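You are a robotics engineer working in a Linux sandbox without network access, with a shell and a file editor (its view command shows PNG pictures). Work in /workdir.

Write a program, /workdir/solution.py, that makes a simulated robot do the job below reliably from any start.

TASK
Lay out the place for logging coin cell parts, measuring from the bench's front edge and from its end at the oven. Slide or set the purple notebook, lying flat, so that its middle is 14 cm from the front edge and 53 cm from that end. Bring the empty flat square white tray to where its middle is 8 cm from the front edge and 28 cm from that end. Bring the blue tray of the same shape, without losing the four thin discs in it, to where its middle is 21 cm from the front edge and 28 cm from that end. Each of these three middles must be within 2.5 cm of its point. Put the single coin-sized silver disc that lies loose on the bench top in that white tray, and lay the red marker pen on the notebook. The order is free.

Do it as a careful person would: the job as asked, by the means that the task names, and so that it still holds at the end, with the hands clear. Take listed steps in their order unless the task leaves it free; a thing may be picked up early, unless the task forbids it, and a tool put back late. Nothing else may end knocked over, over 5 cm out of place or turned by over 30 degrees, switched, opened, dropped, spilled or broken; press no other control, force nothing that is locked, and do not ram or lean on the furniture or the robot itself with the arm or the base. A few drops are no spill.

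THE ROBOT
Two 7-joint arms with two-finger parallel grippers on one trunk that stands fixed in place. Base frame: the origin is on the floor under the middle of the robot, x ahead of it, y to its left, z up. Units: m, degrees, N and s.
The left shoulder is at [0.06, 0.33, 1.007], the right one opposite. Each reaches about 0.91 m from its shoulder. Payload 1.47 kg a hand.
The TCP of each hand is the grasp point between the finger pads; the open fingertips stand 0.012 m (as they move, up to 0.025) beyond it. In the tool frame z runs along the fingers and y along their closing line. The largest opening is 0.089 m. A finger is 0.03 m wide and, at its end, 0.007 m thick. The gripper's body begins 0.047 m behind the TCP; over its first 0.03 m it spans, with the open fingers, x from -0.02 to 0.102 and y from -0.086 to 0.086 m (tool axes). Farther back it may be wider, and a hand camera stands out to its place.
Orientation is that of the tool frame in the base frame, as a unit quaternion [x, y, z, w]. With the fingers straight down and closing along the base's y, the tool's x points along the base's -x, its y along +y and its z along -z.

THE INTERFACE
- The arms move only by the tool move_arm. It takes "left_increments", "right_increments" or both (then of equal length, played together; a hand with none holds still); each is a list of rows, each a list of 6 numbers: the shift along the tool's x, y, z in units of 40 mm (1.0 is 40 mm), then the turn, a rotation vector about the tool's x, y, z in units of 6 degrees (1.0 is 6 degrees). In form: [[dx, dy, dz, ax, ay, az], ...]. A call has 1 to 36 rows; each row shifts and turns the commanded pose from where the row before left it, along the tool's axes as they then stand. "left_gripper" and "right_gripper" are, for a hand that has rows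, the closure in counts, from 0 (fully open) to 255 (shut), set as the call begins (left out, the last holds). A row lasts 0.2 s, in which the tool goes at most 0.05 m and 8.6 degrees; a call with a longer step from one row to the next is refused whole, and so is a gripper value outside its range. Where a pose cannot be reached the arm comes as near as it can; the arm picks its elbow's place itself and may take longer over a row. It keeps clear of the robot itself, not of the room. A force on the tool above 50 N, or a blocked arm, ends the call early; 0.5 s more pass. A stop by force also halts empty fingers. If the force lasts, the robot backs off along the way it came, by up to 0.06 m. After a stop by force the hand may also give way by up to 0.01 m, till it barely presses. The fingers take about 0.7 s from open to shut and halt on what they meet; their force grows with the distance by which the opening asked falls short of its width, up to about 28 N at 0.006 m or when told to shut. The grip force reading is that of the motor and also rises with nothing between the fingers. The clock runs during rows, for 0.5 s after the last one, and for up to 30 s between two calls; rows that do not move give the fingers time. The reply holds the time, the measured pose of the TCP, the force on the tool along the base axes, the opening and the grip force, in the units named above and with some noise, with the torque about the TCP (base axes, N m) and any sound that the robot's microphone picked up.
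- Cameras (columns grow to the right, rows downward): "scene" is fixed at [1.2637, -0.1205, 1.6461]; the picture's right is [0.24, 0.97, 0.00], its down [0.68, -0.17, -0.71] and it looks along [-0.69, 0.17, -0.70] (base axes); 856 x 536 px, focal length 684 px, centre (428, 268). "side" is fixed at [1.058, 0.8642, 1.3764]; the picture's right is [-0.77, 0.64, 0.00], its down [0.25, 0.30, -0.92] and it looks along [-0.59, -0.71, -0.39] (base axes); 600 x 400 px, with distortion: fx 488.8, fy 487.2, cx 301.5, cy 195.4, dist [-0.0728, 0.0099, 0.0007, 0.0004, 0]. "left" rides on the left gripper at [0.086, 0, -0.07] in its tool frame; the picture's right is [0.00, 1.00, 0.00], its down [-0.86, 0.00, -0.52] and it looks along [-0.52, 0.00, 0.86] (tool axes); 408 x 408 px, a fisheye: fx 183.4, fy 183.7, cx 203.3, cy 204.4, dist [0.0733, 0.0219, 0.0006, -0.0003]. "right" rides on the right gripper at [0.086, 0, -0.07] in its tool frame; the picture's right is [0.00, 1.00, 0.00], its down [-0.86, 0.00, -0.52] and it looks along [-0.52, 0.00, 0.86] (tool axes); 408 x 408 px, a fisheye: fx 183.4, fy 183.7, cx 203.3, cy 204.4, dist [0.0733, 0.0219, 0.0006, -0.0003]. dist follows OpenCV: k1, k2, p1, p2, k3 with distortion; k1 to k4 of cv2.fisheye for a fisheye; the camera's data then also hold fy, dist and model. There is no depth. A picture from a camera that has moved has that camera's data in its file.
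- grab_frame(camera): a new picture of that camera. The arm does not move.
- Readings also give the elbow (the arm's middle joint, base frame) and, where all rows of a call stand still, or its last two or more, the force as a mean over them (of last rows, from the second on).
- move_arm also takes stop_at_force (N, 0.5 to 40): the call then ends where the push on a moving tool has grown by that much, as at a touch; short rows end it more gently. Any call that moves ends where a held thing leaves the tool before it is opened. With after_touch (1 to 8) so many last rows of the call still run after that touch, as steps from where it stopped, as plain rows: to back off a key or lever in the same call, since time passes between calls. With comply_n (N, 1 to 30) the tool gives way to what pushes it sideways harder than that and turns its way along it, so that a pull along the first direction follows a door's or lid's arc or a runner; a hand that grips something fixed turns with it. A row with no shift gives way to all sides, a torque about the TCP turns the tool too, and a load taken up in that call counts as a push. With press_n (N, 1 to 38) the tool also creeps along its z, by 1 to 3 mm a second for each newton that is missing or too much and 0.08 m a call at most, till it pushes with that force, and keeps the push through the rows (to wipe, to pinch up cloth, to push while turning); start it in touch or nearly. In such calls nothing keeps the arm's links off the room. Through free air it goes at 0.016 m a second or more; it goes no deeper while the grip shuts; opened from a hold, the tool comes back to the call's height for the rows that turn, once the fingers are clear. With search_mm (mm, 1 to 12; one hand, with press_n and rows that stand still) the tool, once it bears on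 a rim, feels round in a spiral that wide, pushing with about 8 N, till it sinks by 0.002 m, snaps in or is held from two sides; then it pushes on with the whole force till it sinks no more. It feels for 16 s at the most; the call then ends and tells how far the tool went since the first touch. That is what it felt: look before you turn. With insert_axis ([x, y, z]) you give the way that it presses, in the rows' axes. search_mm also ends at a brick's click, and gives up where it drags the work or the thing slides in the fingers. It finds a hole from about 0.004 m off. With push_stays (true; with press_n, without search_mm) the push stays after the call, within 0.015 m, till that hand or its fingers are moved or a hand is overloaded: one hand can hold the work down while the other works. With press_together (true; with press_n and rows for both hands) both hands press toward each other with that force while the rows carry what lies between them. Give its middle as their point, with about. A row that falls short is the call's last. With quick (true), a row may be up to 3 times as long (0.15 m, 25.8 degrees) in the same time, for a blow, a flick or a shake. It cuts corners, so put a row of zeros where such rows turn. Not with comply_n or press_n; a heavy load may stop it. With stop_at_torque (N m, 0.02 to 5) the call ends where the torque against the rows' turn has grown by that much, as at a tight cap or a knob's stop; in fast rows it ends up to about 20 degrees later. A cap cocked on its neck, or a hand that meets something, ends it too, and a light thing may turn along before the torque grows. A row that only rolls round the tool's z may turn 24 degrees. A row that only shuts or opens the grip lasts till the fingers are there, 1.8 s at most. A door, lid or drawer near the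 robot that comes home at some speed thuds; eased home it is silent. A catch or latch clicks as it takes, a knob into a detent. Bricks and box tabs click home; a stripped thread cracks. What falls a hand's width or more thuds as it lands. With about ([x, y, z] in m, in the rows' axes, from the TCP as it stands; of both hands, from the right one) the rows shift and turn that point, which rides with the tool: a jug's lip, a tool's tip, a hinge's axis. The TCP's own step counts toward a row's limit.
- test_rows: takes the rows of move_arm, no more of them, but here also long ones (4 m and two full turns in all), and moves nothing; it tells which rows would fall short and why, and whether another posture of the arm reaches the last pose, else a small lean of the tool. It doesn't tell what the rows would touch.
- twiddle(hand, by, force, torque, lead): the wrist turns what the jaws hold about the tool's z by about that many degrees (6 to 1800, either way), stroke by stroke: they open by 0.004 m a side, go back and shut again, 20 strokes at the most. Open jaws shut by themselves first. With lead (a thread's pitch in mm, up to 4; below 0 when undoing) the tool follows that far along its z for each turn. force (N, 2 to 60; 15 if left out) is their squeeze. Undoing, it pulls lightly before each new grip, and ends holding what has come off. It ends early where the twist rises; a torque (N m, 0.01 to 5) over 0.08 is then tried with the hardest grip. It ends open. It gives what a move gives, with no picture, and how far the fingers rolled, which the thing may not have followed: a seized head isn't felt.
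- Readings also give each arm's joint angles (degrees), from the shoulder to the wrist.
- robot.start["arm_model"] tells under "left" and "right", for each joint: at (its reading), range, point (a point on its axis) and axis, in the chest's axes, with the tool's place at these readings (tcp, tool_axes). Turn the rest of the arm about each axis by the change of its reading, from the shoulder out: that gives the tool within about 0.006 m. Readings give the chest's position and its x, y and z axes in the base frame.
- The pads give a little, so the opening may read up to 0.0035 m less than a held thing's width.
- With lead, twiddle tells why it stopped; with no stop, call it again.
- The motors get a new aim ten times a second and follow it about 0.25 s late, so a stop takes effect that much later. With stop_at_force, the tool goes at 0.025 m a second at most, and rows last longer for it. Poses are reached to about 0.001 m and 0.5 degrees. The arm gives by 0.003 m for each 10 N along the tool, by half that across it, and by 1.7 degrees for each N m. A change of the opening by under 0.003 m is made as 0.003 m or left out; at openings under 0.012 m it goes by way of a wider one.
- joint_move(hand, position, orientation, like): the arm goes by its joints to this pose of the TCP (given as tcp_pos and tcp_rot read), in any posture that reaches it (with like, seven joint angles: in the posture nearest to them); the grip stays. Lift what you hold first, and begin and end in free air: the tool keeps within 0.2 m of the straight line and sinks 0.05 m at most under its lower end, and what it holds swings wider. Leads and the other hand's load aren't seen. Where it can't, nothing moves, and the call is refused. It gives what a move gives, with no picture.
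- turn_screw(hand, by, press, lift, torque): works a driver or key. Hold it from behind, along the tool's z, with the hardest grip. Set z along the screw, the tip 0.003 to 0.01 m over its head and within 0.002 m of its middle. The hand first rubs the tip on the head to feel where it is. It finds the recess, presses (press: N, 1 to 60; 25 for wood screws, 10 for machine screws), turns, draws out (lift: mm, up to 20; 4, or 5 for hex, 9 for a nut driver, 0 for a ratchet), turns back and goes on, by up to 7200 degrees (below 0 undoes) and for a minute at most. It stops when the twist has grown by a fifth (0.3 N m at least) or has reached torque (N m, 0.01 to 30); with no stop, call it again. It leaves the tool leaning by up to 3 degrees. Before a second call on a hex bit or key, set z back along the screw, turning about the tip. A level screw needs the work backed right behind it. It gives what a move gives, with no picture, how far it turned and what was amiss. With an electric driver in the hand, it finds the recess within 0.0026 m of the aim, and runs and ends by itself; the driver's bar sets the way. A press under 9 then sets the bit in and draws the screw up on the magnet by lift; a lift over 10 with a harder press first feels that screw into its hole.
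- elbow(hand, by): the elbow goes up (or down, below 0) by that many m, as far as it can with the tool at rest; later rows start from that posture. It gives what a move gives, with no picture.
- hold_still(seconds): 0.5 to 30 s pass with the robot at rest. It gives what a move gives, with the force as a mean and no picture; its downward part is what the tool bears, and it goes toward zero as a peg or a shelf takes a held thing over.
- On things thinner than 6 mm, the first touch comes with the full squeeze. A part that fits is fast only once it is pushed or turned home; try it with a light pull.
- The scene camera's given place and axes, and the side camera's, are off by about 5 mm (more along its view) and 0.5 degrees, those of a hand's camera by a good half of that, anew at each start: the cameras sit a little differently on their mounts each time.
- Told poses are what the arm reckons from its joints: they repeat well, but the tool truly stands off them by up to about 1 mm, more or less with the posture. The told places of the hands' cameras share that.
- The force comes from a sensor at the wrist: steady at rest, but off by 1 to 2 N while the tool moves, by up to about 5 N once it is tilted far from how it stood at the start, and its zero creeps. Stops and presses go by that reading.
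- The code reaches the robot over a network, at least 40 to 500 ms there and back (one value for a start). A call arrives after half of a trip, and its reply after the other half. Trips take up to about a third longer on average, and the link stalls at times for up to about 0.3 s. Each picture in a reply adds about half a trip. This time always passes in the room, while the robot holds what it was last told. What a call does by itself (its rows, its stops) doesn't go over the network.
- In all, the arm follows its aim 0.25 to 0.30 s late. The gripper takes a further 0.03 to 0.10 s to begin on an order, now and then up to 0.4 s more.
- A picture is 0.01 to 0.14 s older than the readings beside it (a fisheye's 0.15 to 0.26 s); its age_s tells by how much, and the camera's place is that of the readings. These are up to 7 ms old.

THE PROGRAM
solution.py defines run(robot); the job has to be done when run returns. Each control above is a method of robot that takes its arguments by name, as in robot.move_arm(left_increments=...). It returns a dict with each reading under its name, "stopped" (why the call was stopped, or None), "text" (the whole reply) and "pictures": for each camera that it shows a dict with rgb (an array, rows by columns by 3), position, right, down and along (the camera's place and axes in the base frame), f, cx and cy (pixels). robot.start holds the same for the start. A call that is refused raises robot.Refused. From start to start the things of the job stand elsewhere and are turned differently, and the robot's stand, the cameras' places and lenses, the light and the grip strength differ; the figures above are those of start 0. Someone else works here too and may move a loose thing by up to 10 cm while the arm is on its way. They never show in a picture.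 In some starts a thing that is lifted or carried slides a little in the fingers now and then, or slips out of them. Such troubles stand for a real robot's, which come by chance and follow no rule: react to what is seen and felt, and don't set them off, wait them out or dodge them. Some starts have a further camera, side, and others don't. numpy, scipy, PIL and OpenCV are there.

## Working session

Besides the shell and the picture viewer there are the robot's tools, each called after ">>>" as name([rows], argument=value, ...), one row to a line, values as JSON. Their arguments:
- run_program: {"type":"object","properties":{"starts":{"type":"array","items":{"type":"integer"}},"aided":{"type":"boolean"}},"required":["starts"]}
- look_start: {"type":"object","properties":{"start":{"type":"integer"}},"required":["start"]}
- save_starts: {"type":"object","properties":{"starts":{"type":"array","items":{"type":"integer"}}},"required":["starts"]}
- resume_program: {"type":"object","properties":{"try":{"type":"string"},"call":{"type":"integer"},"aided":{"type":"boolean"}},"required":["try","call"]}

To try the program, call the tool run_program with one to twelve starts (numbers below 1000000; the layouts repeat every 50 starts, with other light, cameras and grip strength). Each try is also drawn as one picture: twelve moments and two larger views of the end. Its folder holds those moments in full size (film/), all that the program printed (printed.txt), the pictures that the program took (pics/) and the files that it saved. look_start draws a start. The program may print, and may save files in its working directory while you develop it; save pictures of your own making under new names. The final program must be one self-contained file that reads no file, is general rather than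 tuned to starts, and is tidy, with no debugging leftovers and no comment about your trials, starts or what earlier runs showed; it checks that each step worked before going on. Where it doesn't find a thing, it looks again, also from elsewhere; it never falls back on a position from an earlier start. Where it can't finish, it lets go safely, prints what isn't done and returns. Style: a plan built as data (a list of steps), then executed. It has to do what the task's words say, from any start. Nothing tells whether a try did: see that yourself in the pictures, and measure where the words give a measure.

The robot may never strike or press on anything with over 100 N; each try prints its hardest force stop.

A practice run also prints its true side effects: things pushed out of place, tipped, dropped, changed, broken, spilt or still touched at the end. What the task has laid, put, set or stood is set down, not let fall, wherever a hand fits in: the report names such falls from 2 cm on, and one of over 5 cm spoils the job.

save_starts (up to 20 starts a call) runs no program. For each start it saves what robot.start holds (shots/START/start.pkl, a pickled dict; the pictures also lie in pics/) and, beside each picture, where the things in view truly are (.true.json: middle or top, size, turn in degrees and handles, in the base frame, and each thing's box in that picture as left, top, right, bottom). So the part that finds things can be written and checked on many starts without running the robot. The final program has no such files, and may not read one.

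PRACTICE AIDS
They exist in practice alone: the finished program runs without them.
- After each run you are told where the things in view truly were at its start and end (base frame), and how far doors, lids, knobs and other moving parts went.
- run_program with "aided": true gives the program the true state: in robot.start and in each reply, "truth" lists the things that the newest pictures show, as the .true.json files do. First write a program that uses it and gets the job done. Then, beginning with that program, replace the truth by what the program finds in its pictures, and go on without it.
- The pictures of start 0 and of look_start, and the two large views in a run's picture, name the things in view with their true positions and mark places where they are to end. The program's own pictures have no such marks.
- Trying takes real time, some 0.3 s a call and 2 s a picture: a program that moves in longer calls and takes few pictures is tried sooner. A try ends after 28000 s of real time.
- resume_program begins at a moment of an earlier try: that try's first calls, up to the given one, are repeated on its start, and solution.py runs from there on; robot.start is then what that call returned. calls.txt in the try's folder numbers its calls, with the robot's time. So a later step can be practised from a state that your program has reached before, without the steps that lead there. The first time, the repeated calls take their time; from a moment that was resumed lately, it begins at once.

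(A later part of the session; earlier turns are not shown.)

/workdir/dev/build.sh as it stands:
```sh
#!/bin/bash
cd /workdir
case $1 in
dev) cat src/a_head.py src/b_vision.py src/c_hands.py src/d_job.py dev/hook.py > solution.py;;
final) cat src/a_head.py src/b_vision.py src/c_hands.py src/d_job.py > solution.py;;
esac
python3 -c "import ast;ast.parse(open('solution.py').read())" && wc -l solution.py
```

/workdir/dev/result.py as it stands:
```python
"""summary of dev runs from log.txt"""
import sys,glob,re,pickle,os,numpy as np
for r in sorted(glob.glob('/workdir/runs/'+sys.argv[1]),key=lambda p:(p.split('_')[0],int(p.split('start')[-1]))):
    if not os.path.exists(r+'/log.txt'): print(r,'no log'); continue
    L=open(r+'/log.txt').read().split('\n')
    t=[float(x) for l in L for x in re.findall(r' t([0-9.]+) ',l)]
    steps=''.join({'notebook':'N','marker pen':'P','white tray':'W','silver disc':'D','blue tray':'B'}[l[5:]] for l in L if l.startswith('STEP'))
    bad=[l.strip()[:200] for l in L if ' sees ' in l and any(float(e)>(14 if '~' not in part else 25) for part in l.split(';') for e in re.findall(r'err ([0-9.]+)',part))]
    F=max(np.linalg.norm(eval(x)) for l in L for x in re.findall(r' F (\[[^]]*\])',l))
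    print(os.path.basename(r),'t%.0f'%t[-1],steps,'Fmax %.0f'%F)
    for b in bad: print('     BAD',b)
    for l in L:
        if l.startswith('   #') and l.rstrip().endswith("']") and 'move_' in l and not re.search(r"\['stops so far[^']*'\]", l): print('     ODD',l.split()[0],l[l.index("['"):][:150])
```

>>> run_program(starts=[24,74,133,62,88,122,127,103], aided=true)

```text
start 24: the program ran to its end; ended at 270 s after 148 calls; force stops 0; side effects: none; picture: runs/023_start24/film.png
truly, at the start (base frame, m): notebook middle [0.604, 0.389, 0.866], turned -90.0 degrees; front strip of the bench top [0.67, 0.65, 0.86], turned -90.0 degrees; cell parts tray middle [0.631, -0.279, 0.867], turned 134.0 degrees; cell parts tray middle [0.772, -0.27, 0.867], turned 50.0 degrees; coin cell can middle [0.791, -0.003, 0.861], turned 15.0 degrees; marker pen middle [0.543, 0.081, 0.869], turned 90.0 degrees
truly, at the end (base frame, m): notebook middle [0.669, 0.14, 0.866], turned -81.0 degrees; front strip of the bench top [0.67, 0.65, 0.86], turned -90.0 degrees; cell parts tray middle [0.606, -0.115, 0.867], turned 91.0 degrees; cell parts tray middle [0.74, -0.119, 0.867], turned 91.0 degrees; coin cell can middle [0.607, -0.111, 0.865], turned 25.0 degrees; marker pen middle [0.673, 0.143, 0.882], turned -171.0 degrees; coin cell spacer middle [0.726, -0.136, 0.864], turned 91.0 degrees; coin cell spacer middle [0.725, -0.103, 0.864], turned 91.0 degrees; coin cell spacer middle [0.757, -0.135, 0.864], turned 91.0 degrees
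truly, parts that move: mixer cup slides from 0 (shut) to 3 (open) mm: -0 at the start, -0 to -0 on the way, -0 at the end; stirrer plate heat dial turns from 270 (shut) to 0 (open) degrees: 270 at the start, 270 to 270 on the way, 270 at the end; top bench unit drawer slides from 0 (shut) to 475 (open) mm: 0 at the start, 0 to 0 on the way, 0 at the end; pellet press power button slides from 0 (shut) to 2 (open) mm: -0 at the start, -0 to -0 on the way, -0 at the end; pellet press release button slides from 0 (shut) to 2 (open) mm: -0 at the start, -0 to -0 on the way, -0 at the end; pellet press start button slides from 0 (shut) to 2 (open) mm: -0 at the start, -0 to -0 on the way, -0 at the end; pellet press guard door turns from 0 (shut) to 115 (open) degrees: 0 at the start, 0 to 0 on the way, 0 at the end; second bench unit drawer slides from 0 (shut) to 475 (open) mm: 0 at the start, 0 to 0 on the way, 0 at the end
Done: everything is in its place.

start 74: the program ran to its end; ended at 273 s after 144 calls; force stops 0; side effects: none; picture: runs/023_start74/film.png
truly, at the start (base frame, m): notebook middle [0.604, 0.389, 0.866], turned -90.0 degrees; front strip of the bench top [0.67, 0.65, 0.86], turned -90.0 degrees; cell parts tray middle [0.631, -0.279, 0.867], turned 134.0 degrees; cell parts tray middle [0.772, -0.27, 0.867], turned 50.0 degrees; coin cell can middle [0.791, -0.003, 0.861], turned 15.0 degrees; marker pen middle [0.543, 0.081, 0.869], turned 90.0 degrees; coin cell spacer middle [0.75, -0.273, 0.864], turned 50.0 degrees; coin cell spacer middle [0.771, -0.248, 0.864], turned 50.0 degrees; coin cell spacer middle [0.773, -0.293, 0.864], turned 50.0 degrees; coin cell spacer middle [0.794, -0.268, 0.864], turned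 50.0 degrees
truly, at the end (base frame, m): notebook middle [0.674, 0.141, 0.866], turned -79.0 degrees; front strip of the bench top [0.67, 0.65, 0.86], turned -90.0 degrees; cell parts tray middle [0.612, -0.119, 0.867], turned 89.0 degrees; cell parts tray middle [0.741, -0.12, 0.867], turned 89.0 degrees; coin cell can middle [0.611, -0.115, 0.865], turned 24.0 degrees; marker pen middle [0.679, 0.141, 0.882], turned -169.0 degrees; coin cell spacer middle [0.725, -0.137, 0.864], turned 89.0 degrees; coin cell spacer middle [0.726, -0.104, 0.864], turned 89.0 degrees; coin cell spacer middle [0.756, -0.138, 0.864], turned 89.0 degrees; coin cell spacer middle [0.757, -0.105, 0.864], turned 88.0 degrees
truly, parts that move: mixer cup slides from 0 (shut) to 3 (open) mm: -0 at the start, -0 to -0 on the way, -0 at the end; stirrer plate heat dial turns from 270 (shut) to 0 (open) degrees: 270 at the start, 270 to 270 on the way, 270 at the end; stirrer plate stir dial turns from 0 (shut) to 180 (open) degrees: 0 at the start, 0 to 0 on the way, 0 at the end; top bench unit drawer slides from 0 (shut) to 475 (open) mm: 0 at the start, 0 to 0 on the way, 0 at the end; pellet press power button slides from 0 (shut) to 2 (open) mm: -0 at the start, -0 to -0 on the way, -0 at the end; pellet press release button slides from 0 (shut) to 2 (open) mm: -0 at the start, -0 to -0 on the way, -0 at the end; pellet press start button slides from 0 (shut) to 2 (open) mm: -0 at the start, -0 to -0 on the way, -0 at the end; pellet press guard door turns from 0 (shut) to 115 (open) degrees: 0 at the start, 0 to 0 on the way, 0 at the end
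Done: everything is in its place.

start 133: the program ran to its end; ended at 242 s after 147 calls; force stops 0; side effects: none; picture: runs/023_start133/film.png
truly, at the start (base frame, m): notebook middle [0.629, 0.359, 0.866], turned -90.0 degrees; front strip of the bench top [0.62, 0.65, 0.86], turned -90.0 degrees; cell parts tray middle [0.55, -0.306, 0.867], turned 172.0 degrees; cell parts tray middle [0.682, -0.28, 0.867], turned 104.0 degrees; coin cell can middle [0.7, -0.035, 0.861], turned 36.0 degrees; marker pen middle [0.491, 0.12, 0.869], turned -88.0 degrees; teaspoon middle [0.79, 0.78, 0.867], turned -86.0 degrees; coin cell spacer middle [0.663, -0.268, 0.864], turned 104.0 degrees; coin cell spacer middle [0.672, -0.3, 0.864], turned 104.0 degrees; coin cell spacer middle [0.694, -0.261, 0.864], turned 104.0 degrees
truly, at the end (base frame, m): notebook middle [0.626, 0.139, 0.866], turned -94.0 degrees; front strip of the bench top [0.62, 0.65, 0.86], turned -90.0 degrees; cell parts tray middle [0.562, -0.117, 0.867], turned 180.0 degrees; cell parts tray middle [0.693, -0.121, 0.867], turned -180.0 degrees; coin cell can middle [0.561, -0.115, 0.865], turned 34.0 degrees; marker pen middle [0.631, 0.133, 0.882], turned -4.0 degrees; coin cell spacer middle [0.677, -0.136, 0.864], turned -180.0 degrees; coin cell spacer middle [0.677, -0.105, 0.864], turned -180.0 degrees; coin cell spacer middle [0.71, -0.136, 0.864], turned -180.0 degrees; coin cell spacer middle [0.71, -0.105, 0.864], turned -180.0 degrees; stirring rod middle [0.78, 0.2, 0.863], turned -88.0 degrees
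truly, parts that move: mixer cup slides from 0 (shut) to 3 (open) mm: -0 at the start, -0 to -0 on the way, -0 at the end; stirrer plate heat dial turns from 270 (shut) to 0 (open) degrees: 270 at the start, 270 to 270 on the way, 270 at the end; stirrer plate stir dial turns from 0 (shut) to 180 (open) degrees: 0 at the start, 0 to 0 on the way, 0 at the end; top bench unit drawer slides from 0 (shut) to 475 (open) mm: 0 at the start, 0 to 0 on the way, 0 at the end; pellet press power button slides from 0 (shut) to 2 (open) mm: -0 at the start, -0 to -0 on the way, -0 at the end; pellet press release button slides from 0 (shut) to 2 (open) mm: -0 at the start, -0 to -0 on the way, -0 at the end; pellet press start button slides from 0 (shut) to 2 (open) mm: -0 at the start, -0 to -0 on the way, -0 at the end; pellet press guard door turns from 0 (shut) to 115 (open) degrees: 0 at the start, 0 to 0 on the way, 0 at the end
Done: everything is in its place.

start 62: the program ran to its end; ended at 223 s after 132 calls; force stops 0; side effects: none; picture: runs/023_start62/film.png
truly, at the start (base frame, m): notebook middle [0.603, 0.39, 0.866], turned -90.0 degrees; front strip of the bench top [0.57, 0.65, 0.86], turned -90.0 degrees; cell parts tray middle [0.497, -0.276, 0.867], turned 145.0 degrees; cell parts tray middle [0.632, -0.253, 0.867], turned 177.0 degrees; coin cell can middle [0.44, 0.14, 0.861], turned -74.0 degrees; marker pen middle [0.51, -0.015, 0.869], turned -15.0 degrees
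truly, at the end (base frame, m): notebook middle [0.578, 0.138, 0.866], turned -89.0 degrees; front strip of the bench top [0.57, 0.65, 0.86], turned -90.0 degrees; cell parts tray middle [0.511, -0.121, 0.867], turned 180.0 degrees; cell parts tray middle [0.642, -0.12, 0.867], turned -180.0 degrees; coin cell can middle [0.511, -0.121, 0.865], turned -75.0 degrees; marker pen middle [0.582, 0.134, 0.882], turned 1.0 degrees; coin cell spacer middle [0.625, -0.135, 0.864], turned 180.0 degrees; coin cell spacer middle [0.658, -0.135, 0.864], turned 180.0 degrees; coin cell spacer middle [0.625, -0.101, 0.864], turned -180.0 degrees; coin cell spacer middle [0.658, -0.104, 0.864], turned 180.0 degrees; stirring rod middle [0.73, 0.2, 0.863], turned -88.0 degrees
truly, parts that move: mixer cup slides from 0 (shut) to 3 (open) mm: -0 at the start, -0 to -0 on the way, -0 at the end; stirrer plate heat dial turns from 270 (shut) to 0 (open) degrees: 270 at the start, 270 to 270 on the way, 270 at the end; stirrer plate stir dial turns from 0 (shut) to 180 (open) degrees: 0 at the start, 0 to 0 on the way, 0 at the end; top bench unit drawer slides from 0 (shut) to 475 (open) mm: 0 at the start, 0 to 0 on the way, 0 at the end; pellet press power button slides from 0 (shut) to 2 (open) mm: -0 at the start, -0 to -0 on the way, -0 at the end; pellet press release button slides from 0 (shut) to 2 (open) mm: -0 at the start, -0 to -0 on the way, -0 at the end; pellet press start button slides from 0 (shut) to 2 (open) mm: -0 at the start, -0 to -0 on the way, -0 at the end; pellet press guard door turns from 0 (shut) to 115 (open) degrees: 0 at the start, 0 to 0 on the way, 0 at the end
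marker pen: the left hand has no proper hold (opening 0.0000 m)
Done: everything is in its place.

start 88: the program ran to its end; ended at 258 s after 130 calls; force stops 0; side effects: none; picture: runs/023_start88/film.png
truly, at the start (base frame, m): notebook middle [0.544, 0.475, 0.866], turned -90.0 degrees; front strip of the bench top [0.57, 0.65, 0.86], turned -90.0 degrees; cell parts tray middle [0.463, -0.242, 0.867], turned 88.0 degrees; cell parts tray middle [0.612, -0.259, 0.867], turned -28.0 degrees; coin cell can middle [0.445, -0.12, 0.861], turned -86.0 degrees; marker pen middle [0.551, -0.023, 0.869], turned -169.0 degrees; stirring rod middle [0.73, 0.2, 0.863], turned -88.0 degrees; coin cell spacer middle [0.59, -0.265, 0.864], turned -28.0 degrees; coin cell spacer middle [0.604, -0.238, 0.864], turned -28.0 degrees; coin cell spacer middle [0.619, -0.281, 0.864], turned -28.0 degrees; pellet press power button middle [0.83, 0.145, 0.955], slid to -0.0 (shut 0.0, open 0.002); coin cell spacer middle [0.633, -0.253, 0.864], turned -28.0 degrees; pellet press release button middle [0.857, 0.145, 0.976], slid to -0.0 (shut 0.0, open 0.002)
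truly, at the end (base frame, m): notebook middle [0.569, 0.137, 0.866], turned -88.0 degrees; front strip of the bench top [0.57, 0.65, 0.86], turned -90.0 degrees; cell parts tray middle [0.515, -0.116, 0.867], turned 90.0 degrees; cell parts tray middle [0.639, -0.118, 0.867], turned 0.0 degrees; coin cell can middle [0.513, -0.117, 0.865], turned -87.0 degrees; marker pen middle [0.576, 0.132, 0.882], turned -179.0 degrees; coin cell spacer middle [0.622, -0.134, 0.864], turned 0.0 degrees; coin cell spacer middle [0.623, -0.103, 0.864], turned 0.0 degrees; coin cell spacer middle [0.655, -0.134, 0.864], turned 0.0 degrees; coin cell spacer middle [0.656, -0.103, 0.864], turned 0.0 degrees; stirring rod middle [0.73, 0.2, 0.863], turned -88.0 degrees
truly, parts that move: pellet press power button slides from 0 (shut) to 2 (open) mm: -0 at the start, -0 to -0 on the way, -0 at the end; pellet press release button slides from 0 (shut) to 2 (open) mm: -0 at the start, -0 to -0 on the way, -0 at the end; mixer cup slides from 0 (shut) to 3 (open) mm: -0 at the start, -0 to -0 on the way, -0 at the end; stirrer plate heat dial turns from 270 (shut) to 0 (open) degrees: 270 at the start, 270 to 270 on the way, 270 at the end; stirrer plate stir dial turns from 0 (shut) to 180 (open) degrees: 0 at the start, 0 to 0 on the way, 0 at the end; top bench unit drawer slides from 0 (shut) to 475 (open) mm: 0 at the start, 0 to 0 on the way, 0 at the end; pellet press start button slides from 0 (shut) to 2 (open) mm: -0 at the start, -0 to -0 on the way, -0 at the end; pellet press guard door turns from 0 (shut) to 115 (open) degrees: 0 at the start, 0 to 0 on the way, 0 at the end
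Done: everything is in its place.

start 122: the program ran to its end; ended at 203 s after 126 calls; force stops 0; side effects: none; picture: runs/023_start122/film.png
truly, at the start (base frame, m): notebook middle [0.613, 0.222, 0.866], turned -90.0 degrees; front strip of the bench top [0.67, 0.7, 0.86], turned -90.0 degrees; cell parts tray middle [0.597, -0.161, 0.867], turned 103.0 degrees; cell parts tray middle [0.798, -0.178, 0.867], turned 98.0 degrees; coin cell can middle [0.781, 0.0, 0.861], turned 101.0 degrees; marker pen middle [0.687, 0.004, 0.869], turned 2.0 degrees
truly, at the end (base frame, m): notebook middle [0.668, 0.191, 0.866], turned -90.0 degrees; front strip of the bench top [0.67, 0.7, 0.86], turned -90.0 degrees; cell parts tray middle [0.611, -0.068, 0.867], turned 90.0 degrees; cell parts tray middle [0.741, -0.067, 0.867], turned 90.0 degrees; coin cell can middle [0.609, -0.075, 0.865], turned 137.0 degrees; marker pen middle [0.671, 0.185, 0.882], turned 0.0 degrees; coin cell spacer middle [0.726, -0.084, 0.864], turned 90.0 degrees
truly, parts that move: mixer cup slides from 0 (shut) to 3 (open) mm: -0 at the start, -0 to -0 on the way, -0 at the end; stirrer plate heat dial turns from 270 (shut) to 0 (open) degrees: 270 at the start, 270 to 270 on the way, 270 at the end; stirrer plate stir dial turns from 0 (shut) to 180 (open) degrees: 0 at the start, 0 to 0 on the way, 0 at the end; top bench unit drawer slides from 0 (shut) to 475 (open) mm: 0 at the start, 0 to 0 on the way, 0 at the end; pellet press power button slides from 0 (shut) to 2 (open) mm: -0 at the start, -0 to -0 on the way, -0 at the end; pellet press release button slides from 0 (shut) to 2 (open) mm: -0 at the start, -0 to -0 on the way, -0 at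 the end; pellet press start button slides from 0 (shut) to 2 (open) mm: -0 at the start, -0 to -0 on the way, -0 at the end; pellet press guard door turns from 0 (shut) to 115 (open) degrees: 0 at the start, 0 to 0 on the way, 0 at the end
Done: everything is in its place.

start 127: the program ran to its end; ended at 217 s after 132 calls; force stops 0; side effects: none; picture: runs/023_start127/film.png
truly, at the start (base frame, m): notebook middle [0.576, 0.426, 0.866], turned -90.0 degrees; front strip of the bench top [0.57, 0.6, 0.86], turned -90.0 degrees; cell parts tray middle [0.501, -0.27, 0.867], turned 138.0 degrees; cell parts tray middle [0.659, -0.3, 0.867], turned 62.0 degrees; coin cell can middle [0.7, -0.017, 0.861], turned -50.0 degrees; marker pen middle [0.551, -0.055, 0.869], turned 174.0 degrees; coin cell spacer middle [0.638, -0.308, 0.864], turned 62.0 degrees; coin cell spacer middle [0.653, -0.279, 0.864], turned 62.0 degrees; coin cell spacer middle [0.665, -0.323, 0.864], turned 62.0 degrees; coin cell spacer middle [0.681, -0.293, 0.864], turned 62.0 degrees; stirring rod middle [0.73, 0.15, 0.863], turned -88.0 degrees
truly, at the end (base frame, m): notebook middle [0.575, 0.09, 0.866], turned -91.0 degrees; front strip of the bench top [0.57, 0.6, 0.86], turned -90.0 degrees; cell parts tray middle [0.512, -0.168, 0.867], turned -180.0 degrees; cell parts tray middle [0.643, -0.168, 0.867], turned 0.0 degrees; coin cell can middle [0.513, -0.164, 0.865], turned -43.0 degrees; marker pen middle [0.58, 0.089, 0.882], turned 179.0 degrees; coin cell spacer middle [0.625, -0.184, 0.864], turned 0.0 degrees; coin cell spacer middle [0.625, -0.153, 0.864], turned 0.0 degrees; coin cell spacer middle [0.658, -0.184, 0.864],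 turned 0.0 degrees; coin cell spacer middle [0.658, -0.153, 0.864], turned 0.0 degrees; stirring rod middle [0.73, 0.15, 0.863], turned -88.0 degrees
truly, parts that move: mixer cup slides from 0 (shut) to 3 (open) mm: -0 at the start, -0 to -0 on the way, -0 at the end; stirrer plate heat dial turns from 270 (shut) to 0 (open) degrees: 270 at the start, 270 to 270 on the way, 270 at the end; top bench unit drawer slides from 0 (shut) to 475 (open) mm: 0 at the start, 0 to 0 on the way, 0 at the end; stirrer plate stir dial turns from 0 (shut) to 180 (open) degrees: 0 at the start, 0 to 0 on the way, 0 at the end; pellet press power button slides from 0 (shut) to 2 (open) mm: -0 at the start, -0 to -0 on the way, -0 at the end; pellet press release button slides from 0 (shut) to 2 (open) mm: -0 at the start, -0 to -0 on the way, -0 at the end; pellet press start button slides from 0 (shut) to 2 (open) mm: -0 at the start, -0 to -0 on the way, -0 at the end; pellet press guard door turns from 0 (shut) to 115 (open) degrees: 0 at the start, 0 to 0 on the way, 0 at the end
Done: everything is in its place.

start 103: the program ran to its end; ended at 210 s after 139 calls; force stops 0; side effects: none; picture: runs/023_start103/film.png
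truly, at the start (base frame, m): notebook middle [0.506, 0.379, 0.866], turned -90.0 degrees; front strip of the bench top [0.57, 0.6, 0.86], turned -90.0 degrees; cell parts tray middle [0.576, -0.325, 0.867], turned 168.0 degrees; cell parts tray middle [0.688, -0.282, 0.867], turned -5.0 degrees; coin cell can middle [0.599, -0.248, 0.861], turned 10.0 degrees; marker pen middle [0.566, -0.093, 0.869], turned -179.0 degrees; coin cell spacer middle [0.672, -0.266, 0.864], turned -5.0 degrees; coin cell spacer middle [0.67, -0.297, 0.864], turned -5.0 degrees; coin cell spacer middle [0.705, -0.269, 0.864], turned -5.0 degrees; coin cell spacer middle [0.702, -0.3, 0.864], turned -5.0 degrees; stirring rod middle [0.73, 0.15, 0.863], turned -88.0 degrees
truly, at the end (base frame, m): notebook middle [0.577, 0.087, 0.866], turned -91.0 degrees; front strip of the bench top [0.57, 0.6, 0.86], turned -90.0 degrees; cell parts tray middle [0.513, -0.169, 0.867], turned 180.0 degrees; cell parts tray middle [0.642, -0.173, 0.867], turned 0.0 degrees; coin cell can middle [0.51, -0.172, 0.865], turned 8.0 degrees; marker pen middle [0.582, 0.085, 0.882], turned 180.0 degrees; coin cell spacer middle [0.625, -0.189, 0.864], turned 0.0 degrees; coin cell spacer middle [0.626, -0.158, 0.864], turned 0.0 degrees; coin cell spacer middle [0.658, -0.189, 0.864], turned 0.0 degrees; coin cell spacer middle [0.659, -0.158, 0.864], turned 0.0 degrees; stirring rod middle [0.73, 0.15, 0.863], turned -88.0 degrees
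truly, parts that move: mixer cup slides from 0 (shut) to 3 (open) mm: -0 at the start, -0 to -0 on the way, -0 at the end; stirrer plate heat dial turns from 270 (shut) to 0 (open) degrees: 270 at the start, 270 to 270 on the way, 270 at the end; top bench unit drawer slides from 0 (shut) to 475 (open) mm: 0 at the start, 0 to 0 on the way, 0 at the end; stirrer plate stir dial turns from 0 (shut) to 180 (open) degrees: 0 at the start, 0 to 0 on the way, 0 at the end; pellet press power button slides from 0 (shut) to 2 (open) mm: -0 at the start, -0 to -0 on the way, -0 at the end; pellet press release button slides from 0 (shut) to 2 (open) mm: -0 at the start, -0 to -0 on the way, -0 at the end; pellet press start button slides from 0 (shut) to 2 (open) mm: -0 at the start, -0 to -0 on the way, -0 at the end; pellet press guard door turns from 0 (shut) to 115 (open) degrees: 0 at the start, 0 to 0 on the way, 0 at the end
notebook: the notebook is not squarely under the fingers
silver disc: the right hand has no proper hold (opening 0.0000 m)
Done: everything is in its place.
```

```bash
cd /workdir; python3 dev/result.py '023*'; for i in $(seq 56); do grep -q finished /tmp/pt1.txt && break; sleep 10; done; cat /tmp/pt1.txt
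```

```text
023_start24 t270 NNPWDDB Fmax 12
023_start62 t223 NPPWDB Fmax 11
023_start74 t272 NNPWDDB Fmax 12
023_start88 t258 NPWWDB Fmax 12
023_start103 t210 NNPWDDB Fmax 12
     BAD #25 v9 sees notebook [0.508 0.375] 0 err 49.6 (0.2s)
023_start122 t203 NPWDDB Fmax 10
023_start127 t217 NPWDDB Fmax 11
023_start133 t242 NNPWDDB Fmax 11
3 of 500 dead ends; Counter({'disc_edge': 3}) ; moves [(4, 2), (5, 62), (6, 170), (7, 146), (8, 83), (9, 27), (10, 6), (11, 4)]
393 disc_edge [ 0.53 -0.4 ] ['silver disc'] {'silver disc: there is no free place on the bench': 32}
   S note 0.159 0.613 0 | whit 0.146 0.136 33 | blue 0.262 0.106 171 | mark 0.098 0.373 14 | silv 0.014 0.646 0
   E note 0.135 0.535 3 | whit 0.077 0.282 0 | blue 0.217 0.280 180 | mark 0.138 0.537 3 | silv 0.014 0.646 0
   T draw note 0.135 0.535 3; take marker pen -> 0.135 0.535; slip mark 0.105 0.399 13; take marker pen -> 0.135 0.535; take white tray -> 0.080 0.280; shift blue 0.223 0.143 180; take blue tray -> 0.210 0.280
427 disc_edge [ 0.53 -0.4 ] ['silver disc'] {'silver disc: there is no free place on the bench': 32}
   S note 0.157 0.809 0 | whit 0.075 0.137 -10 | blue 0.253 0.189 -168 | mark 0.130 0.361 173 | silv 0.012 0.675 0
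   E note 0.142 0.533 -0 | whit 0.079 0.280 0 | blue 0.207 0.279 -180 | mark 0.141 0.530 180 | silv 0.012 0.675 0
   T draw note 0.142 0.533 -0; take marker pen -> 0.142 0.533; take white tray -> 0.080 0.280; take blue tray -> 0.210 0.280
565 disc_edge [ 0.53 -0.4 ] ['silver disc'] {'silver disc: there is no free place on the bench': 32}
   S note 0.177 0.846 0 | whit 0.064 0.147 11 | blue 0.196 0.170 -8 | mark 0.108 0.370 169 | silv 0.013 0.699 0
   E note 0.139 0.533 -1 | whit 0.082 0.276 0 | blue 0.212 0.278 0 | mark 0.138 0.531 179 | silv 0.013 0.699 0
   T draw note 0.139 0.533 -1; take marker pen -> 0.139 0.533; take white tray -> 0.080 0.280; slip whit 0.082 0.276 0; shift blue 0.254 0.154 -2; take blue tray -> 0.210 0.280
finished
```

```bash
cd /workdir; dev/build.sh final; awk 'length>120{print FNR": "length}' solution.py; grep -c -E "truth|pickle|open\(" solution.py; sed -n '/    def destination/,/    # Sliding/p' solution.py
```

```text
1292 solution.py
0
    def destination(self, name):
        """Where the thing's middle will be once the whole plan is done."""
        step = next(step for step in self.plan if step.thing == name)
        return self.bench.at(*step.point) if step.point else self.destination(step.onto)

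    def is_done(self, step):
        """Whether the newest pictures show the thing in its place."""
        spot = self.seen.get(step.thing)
        if spot is None:
            return False
        if step.onto:
            return step.onto in self.seen and self.seen[step.onto].gap(spot.outline()).max() < 0.002
        error = distance(spot.xy, self.bench.at(*step.point))
        if error <= AIM_TOLERANCE:
            self.settled.add(step)
        return step in self.settled and error <= KEEP_TOLERANCE

    def execute(self):
        """Always do the first step that the pictures do not show done; then look at all afresh."""
        for _ in range(ROUNDS):
            tries = dict.fromkeys(self.plan, TRIES)
            while step := next((step for step in self.plan if tries[step] and not self.is_done(step)), None):
                tries[step] -= 1
                try:
                    self.attempt(step)
                except self.troubles as trouble:
                    print(f"{step.thing}: {trouble}")
                    if any(name not in self.seen for name in (step.thing, step.onto) if name):
                        tries[step] //= 4
            self.survey((0.53, 0.28))
            if all(map(self.is_done, self.plan)):
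                return

    def attempt(self, step):
        """Do a step once. If that goes wrong, let go and see where the thing has got to."""
        for name in (step.thing, step.onto):
            if name and name not in self.seen:
                self.locate(name)
        try:
            {"slide": self.slide, "carry": self.carry}[step.action](step)
        except self.troubles as trouble:
            print(f"{step.thing}: {trouble}")
            for hand in self.hands:
                self.let_go(hand)
            if step.thing in self.seen:
                self.locate(step.thing)

    def clear(self, name, area):
        """Put aside a thing that this one would meet on its way or hem in at its end; tell if there was one."""
        trays = [self.seen[tray] for tray in (WHITE_TRAY, BLUE_TRAY) if tray in self.seen]
        for other, spot in self.seen.items():
            loose = other not in (name, NOTEBOOK) and not any(tray.holds(spot) for tray in trays)
            if loose and (min(spot.clearance(part) for part in area) < 0.008 or hems_in(area[-1], other, spot)):
                self.put_aside(other, area)
                return True
        return False

    def put_aside(self, name, area):
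        """Bring a thing off that area, to a roomy spot from which it can later go to its place."""
        wanted = replace(self.seen[name], yaw=self.bench.yaw)
        aside = next(spot for spot in free_spots(self.bench, wanted, self.others(name) + area, 0.045)
                     if self.is_handy(name, spot, replace(spot, xy=self.destination(name))))
        self.move_by_hand(name, lambda: aside)

    def is_handy(self, name, spot, goal):
        """Whether a hand could bring the thing to the goal from that spot, even from a little behind it."""
        behind = replace(spot, xy=spot.xy + 0.025 * unit(self.bench.yaw))
        return choose_transfer(self.hands, self.bench, name, behind, goal, self.others(name)) is not None

    # Sliding
```

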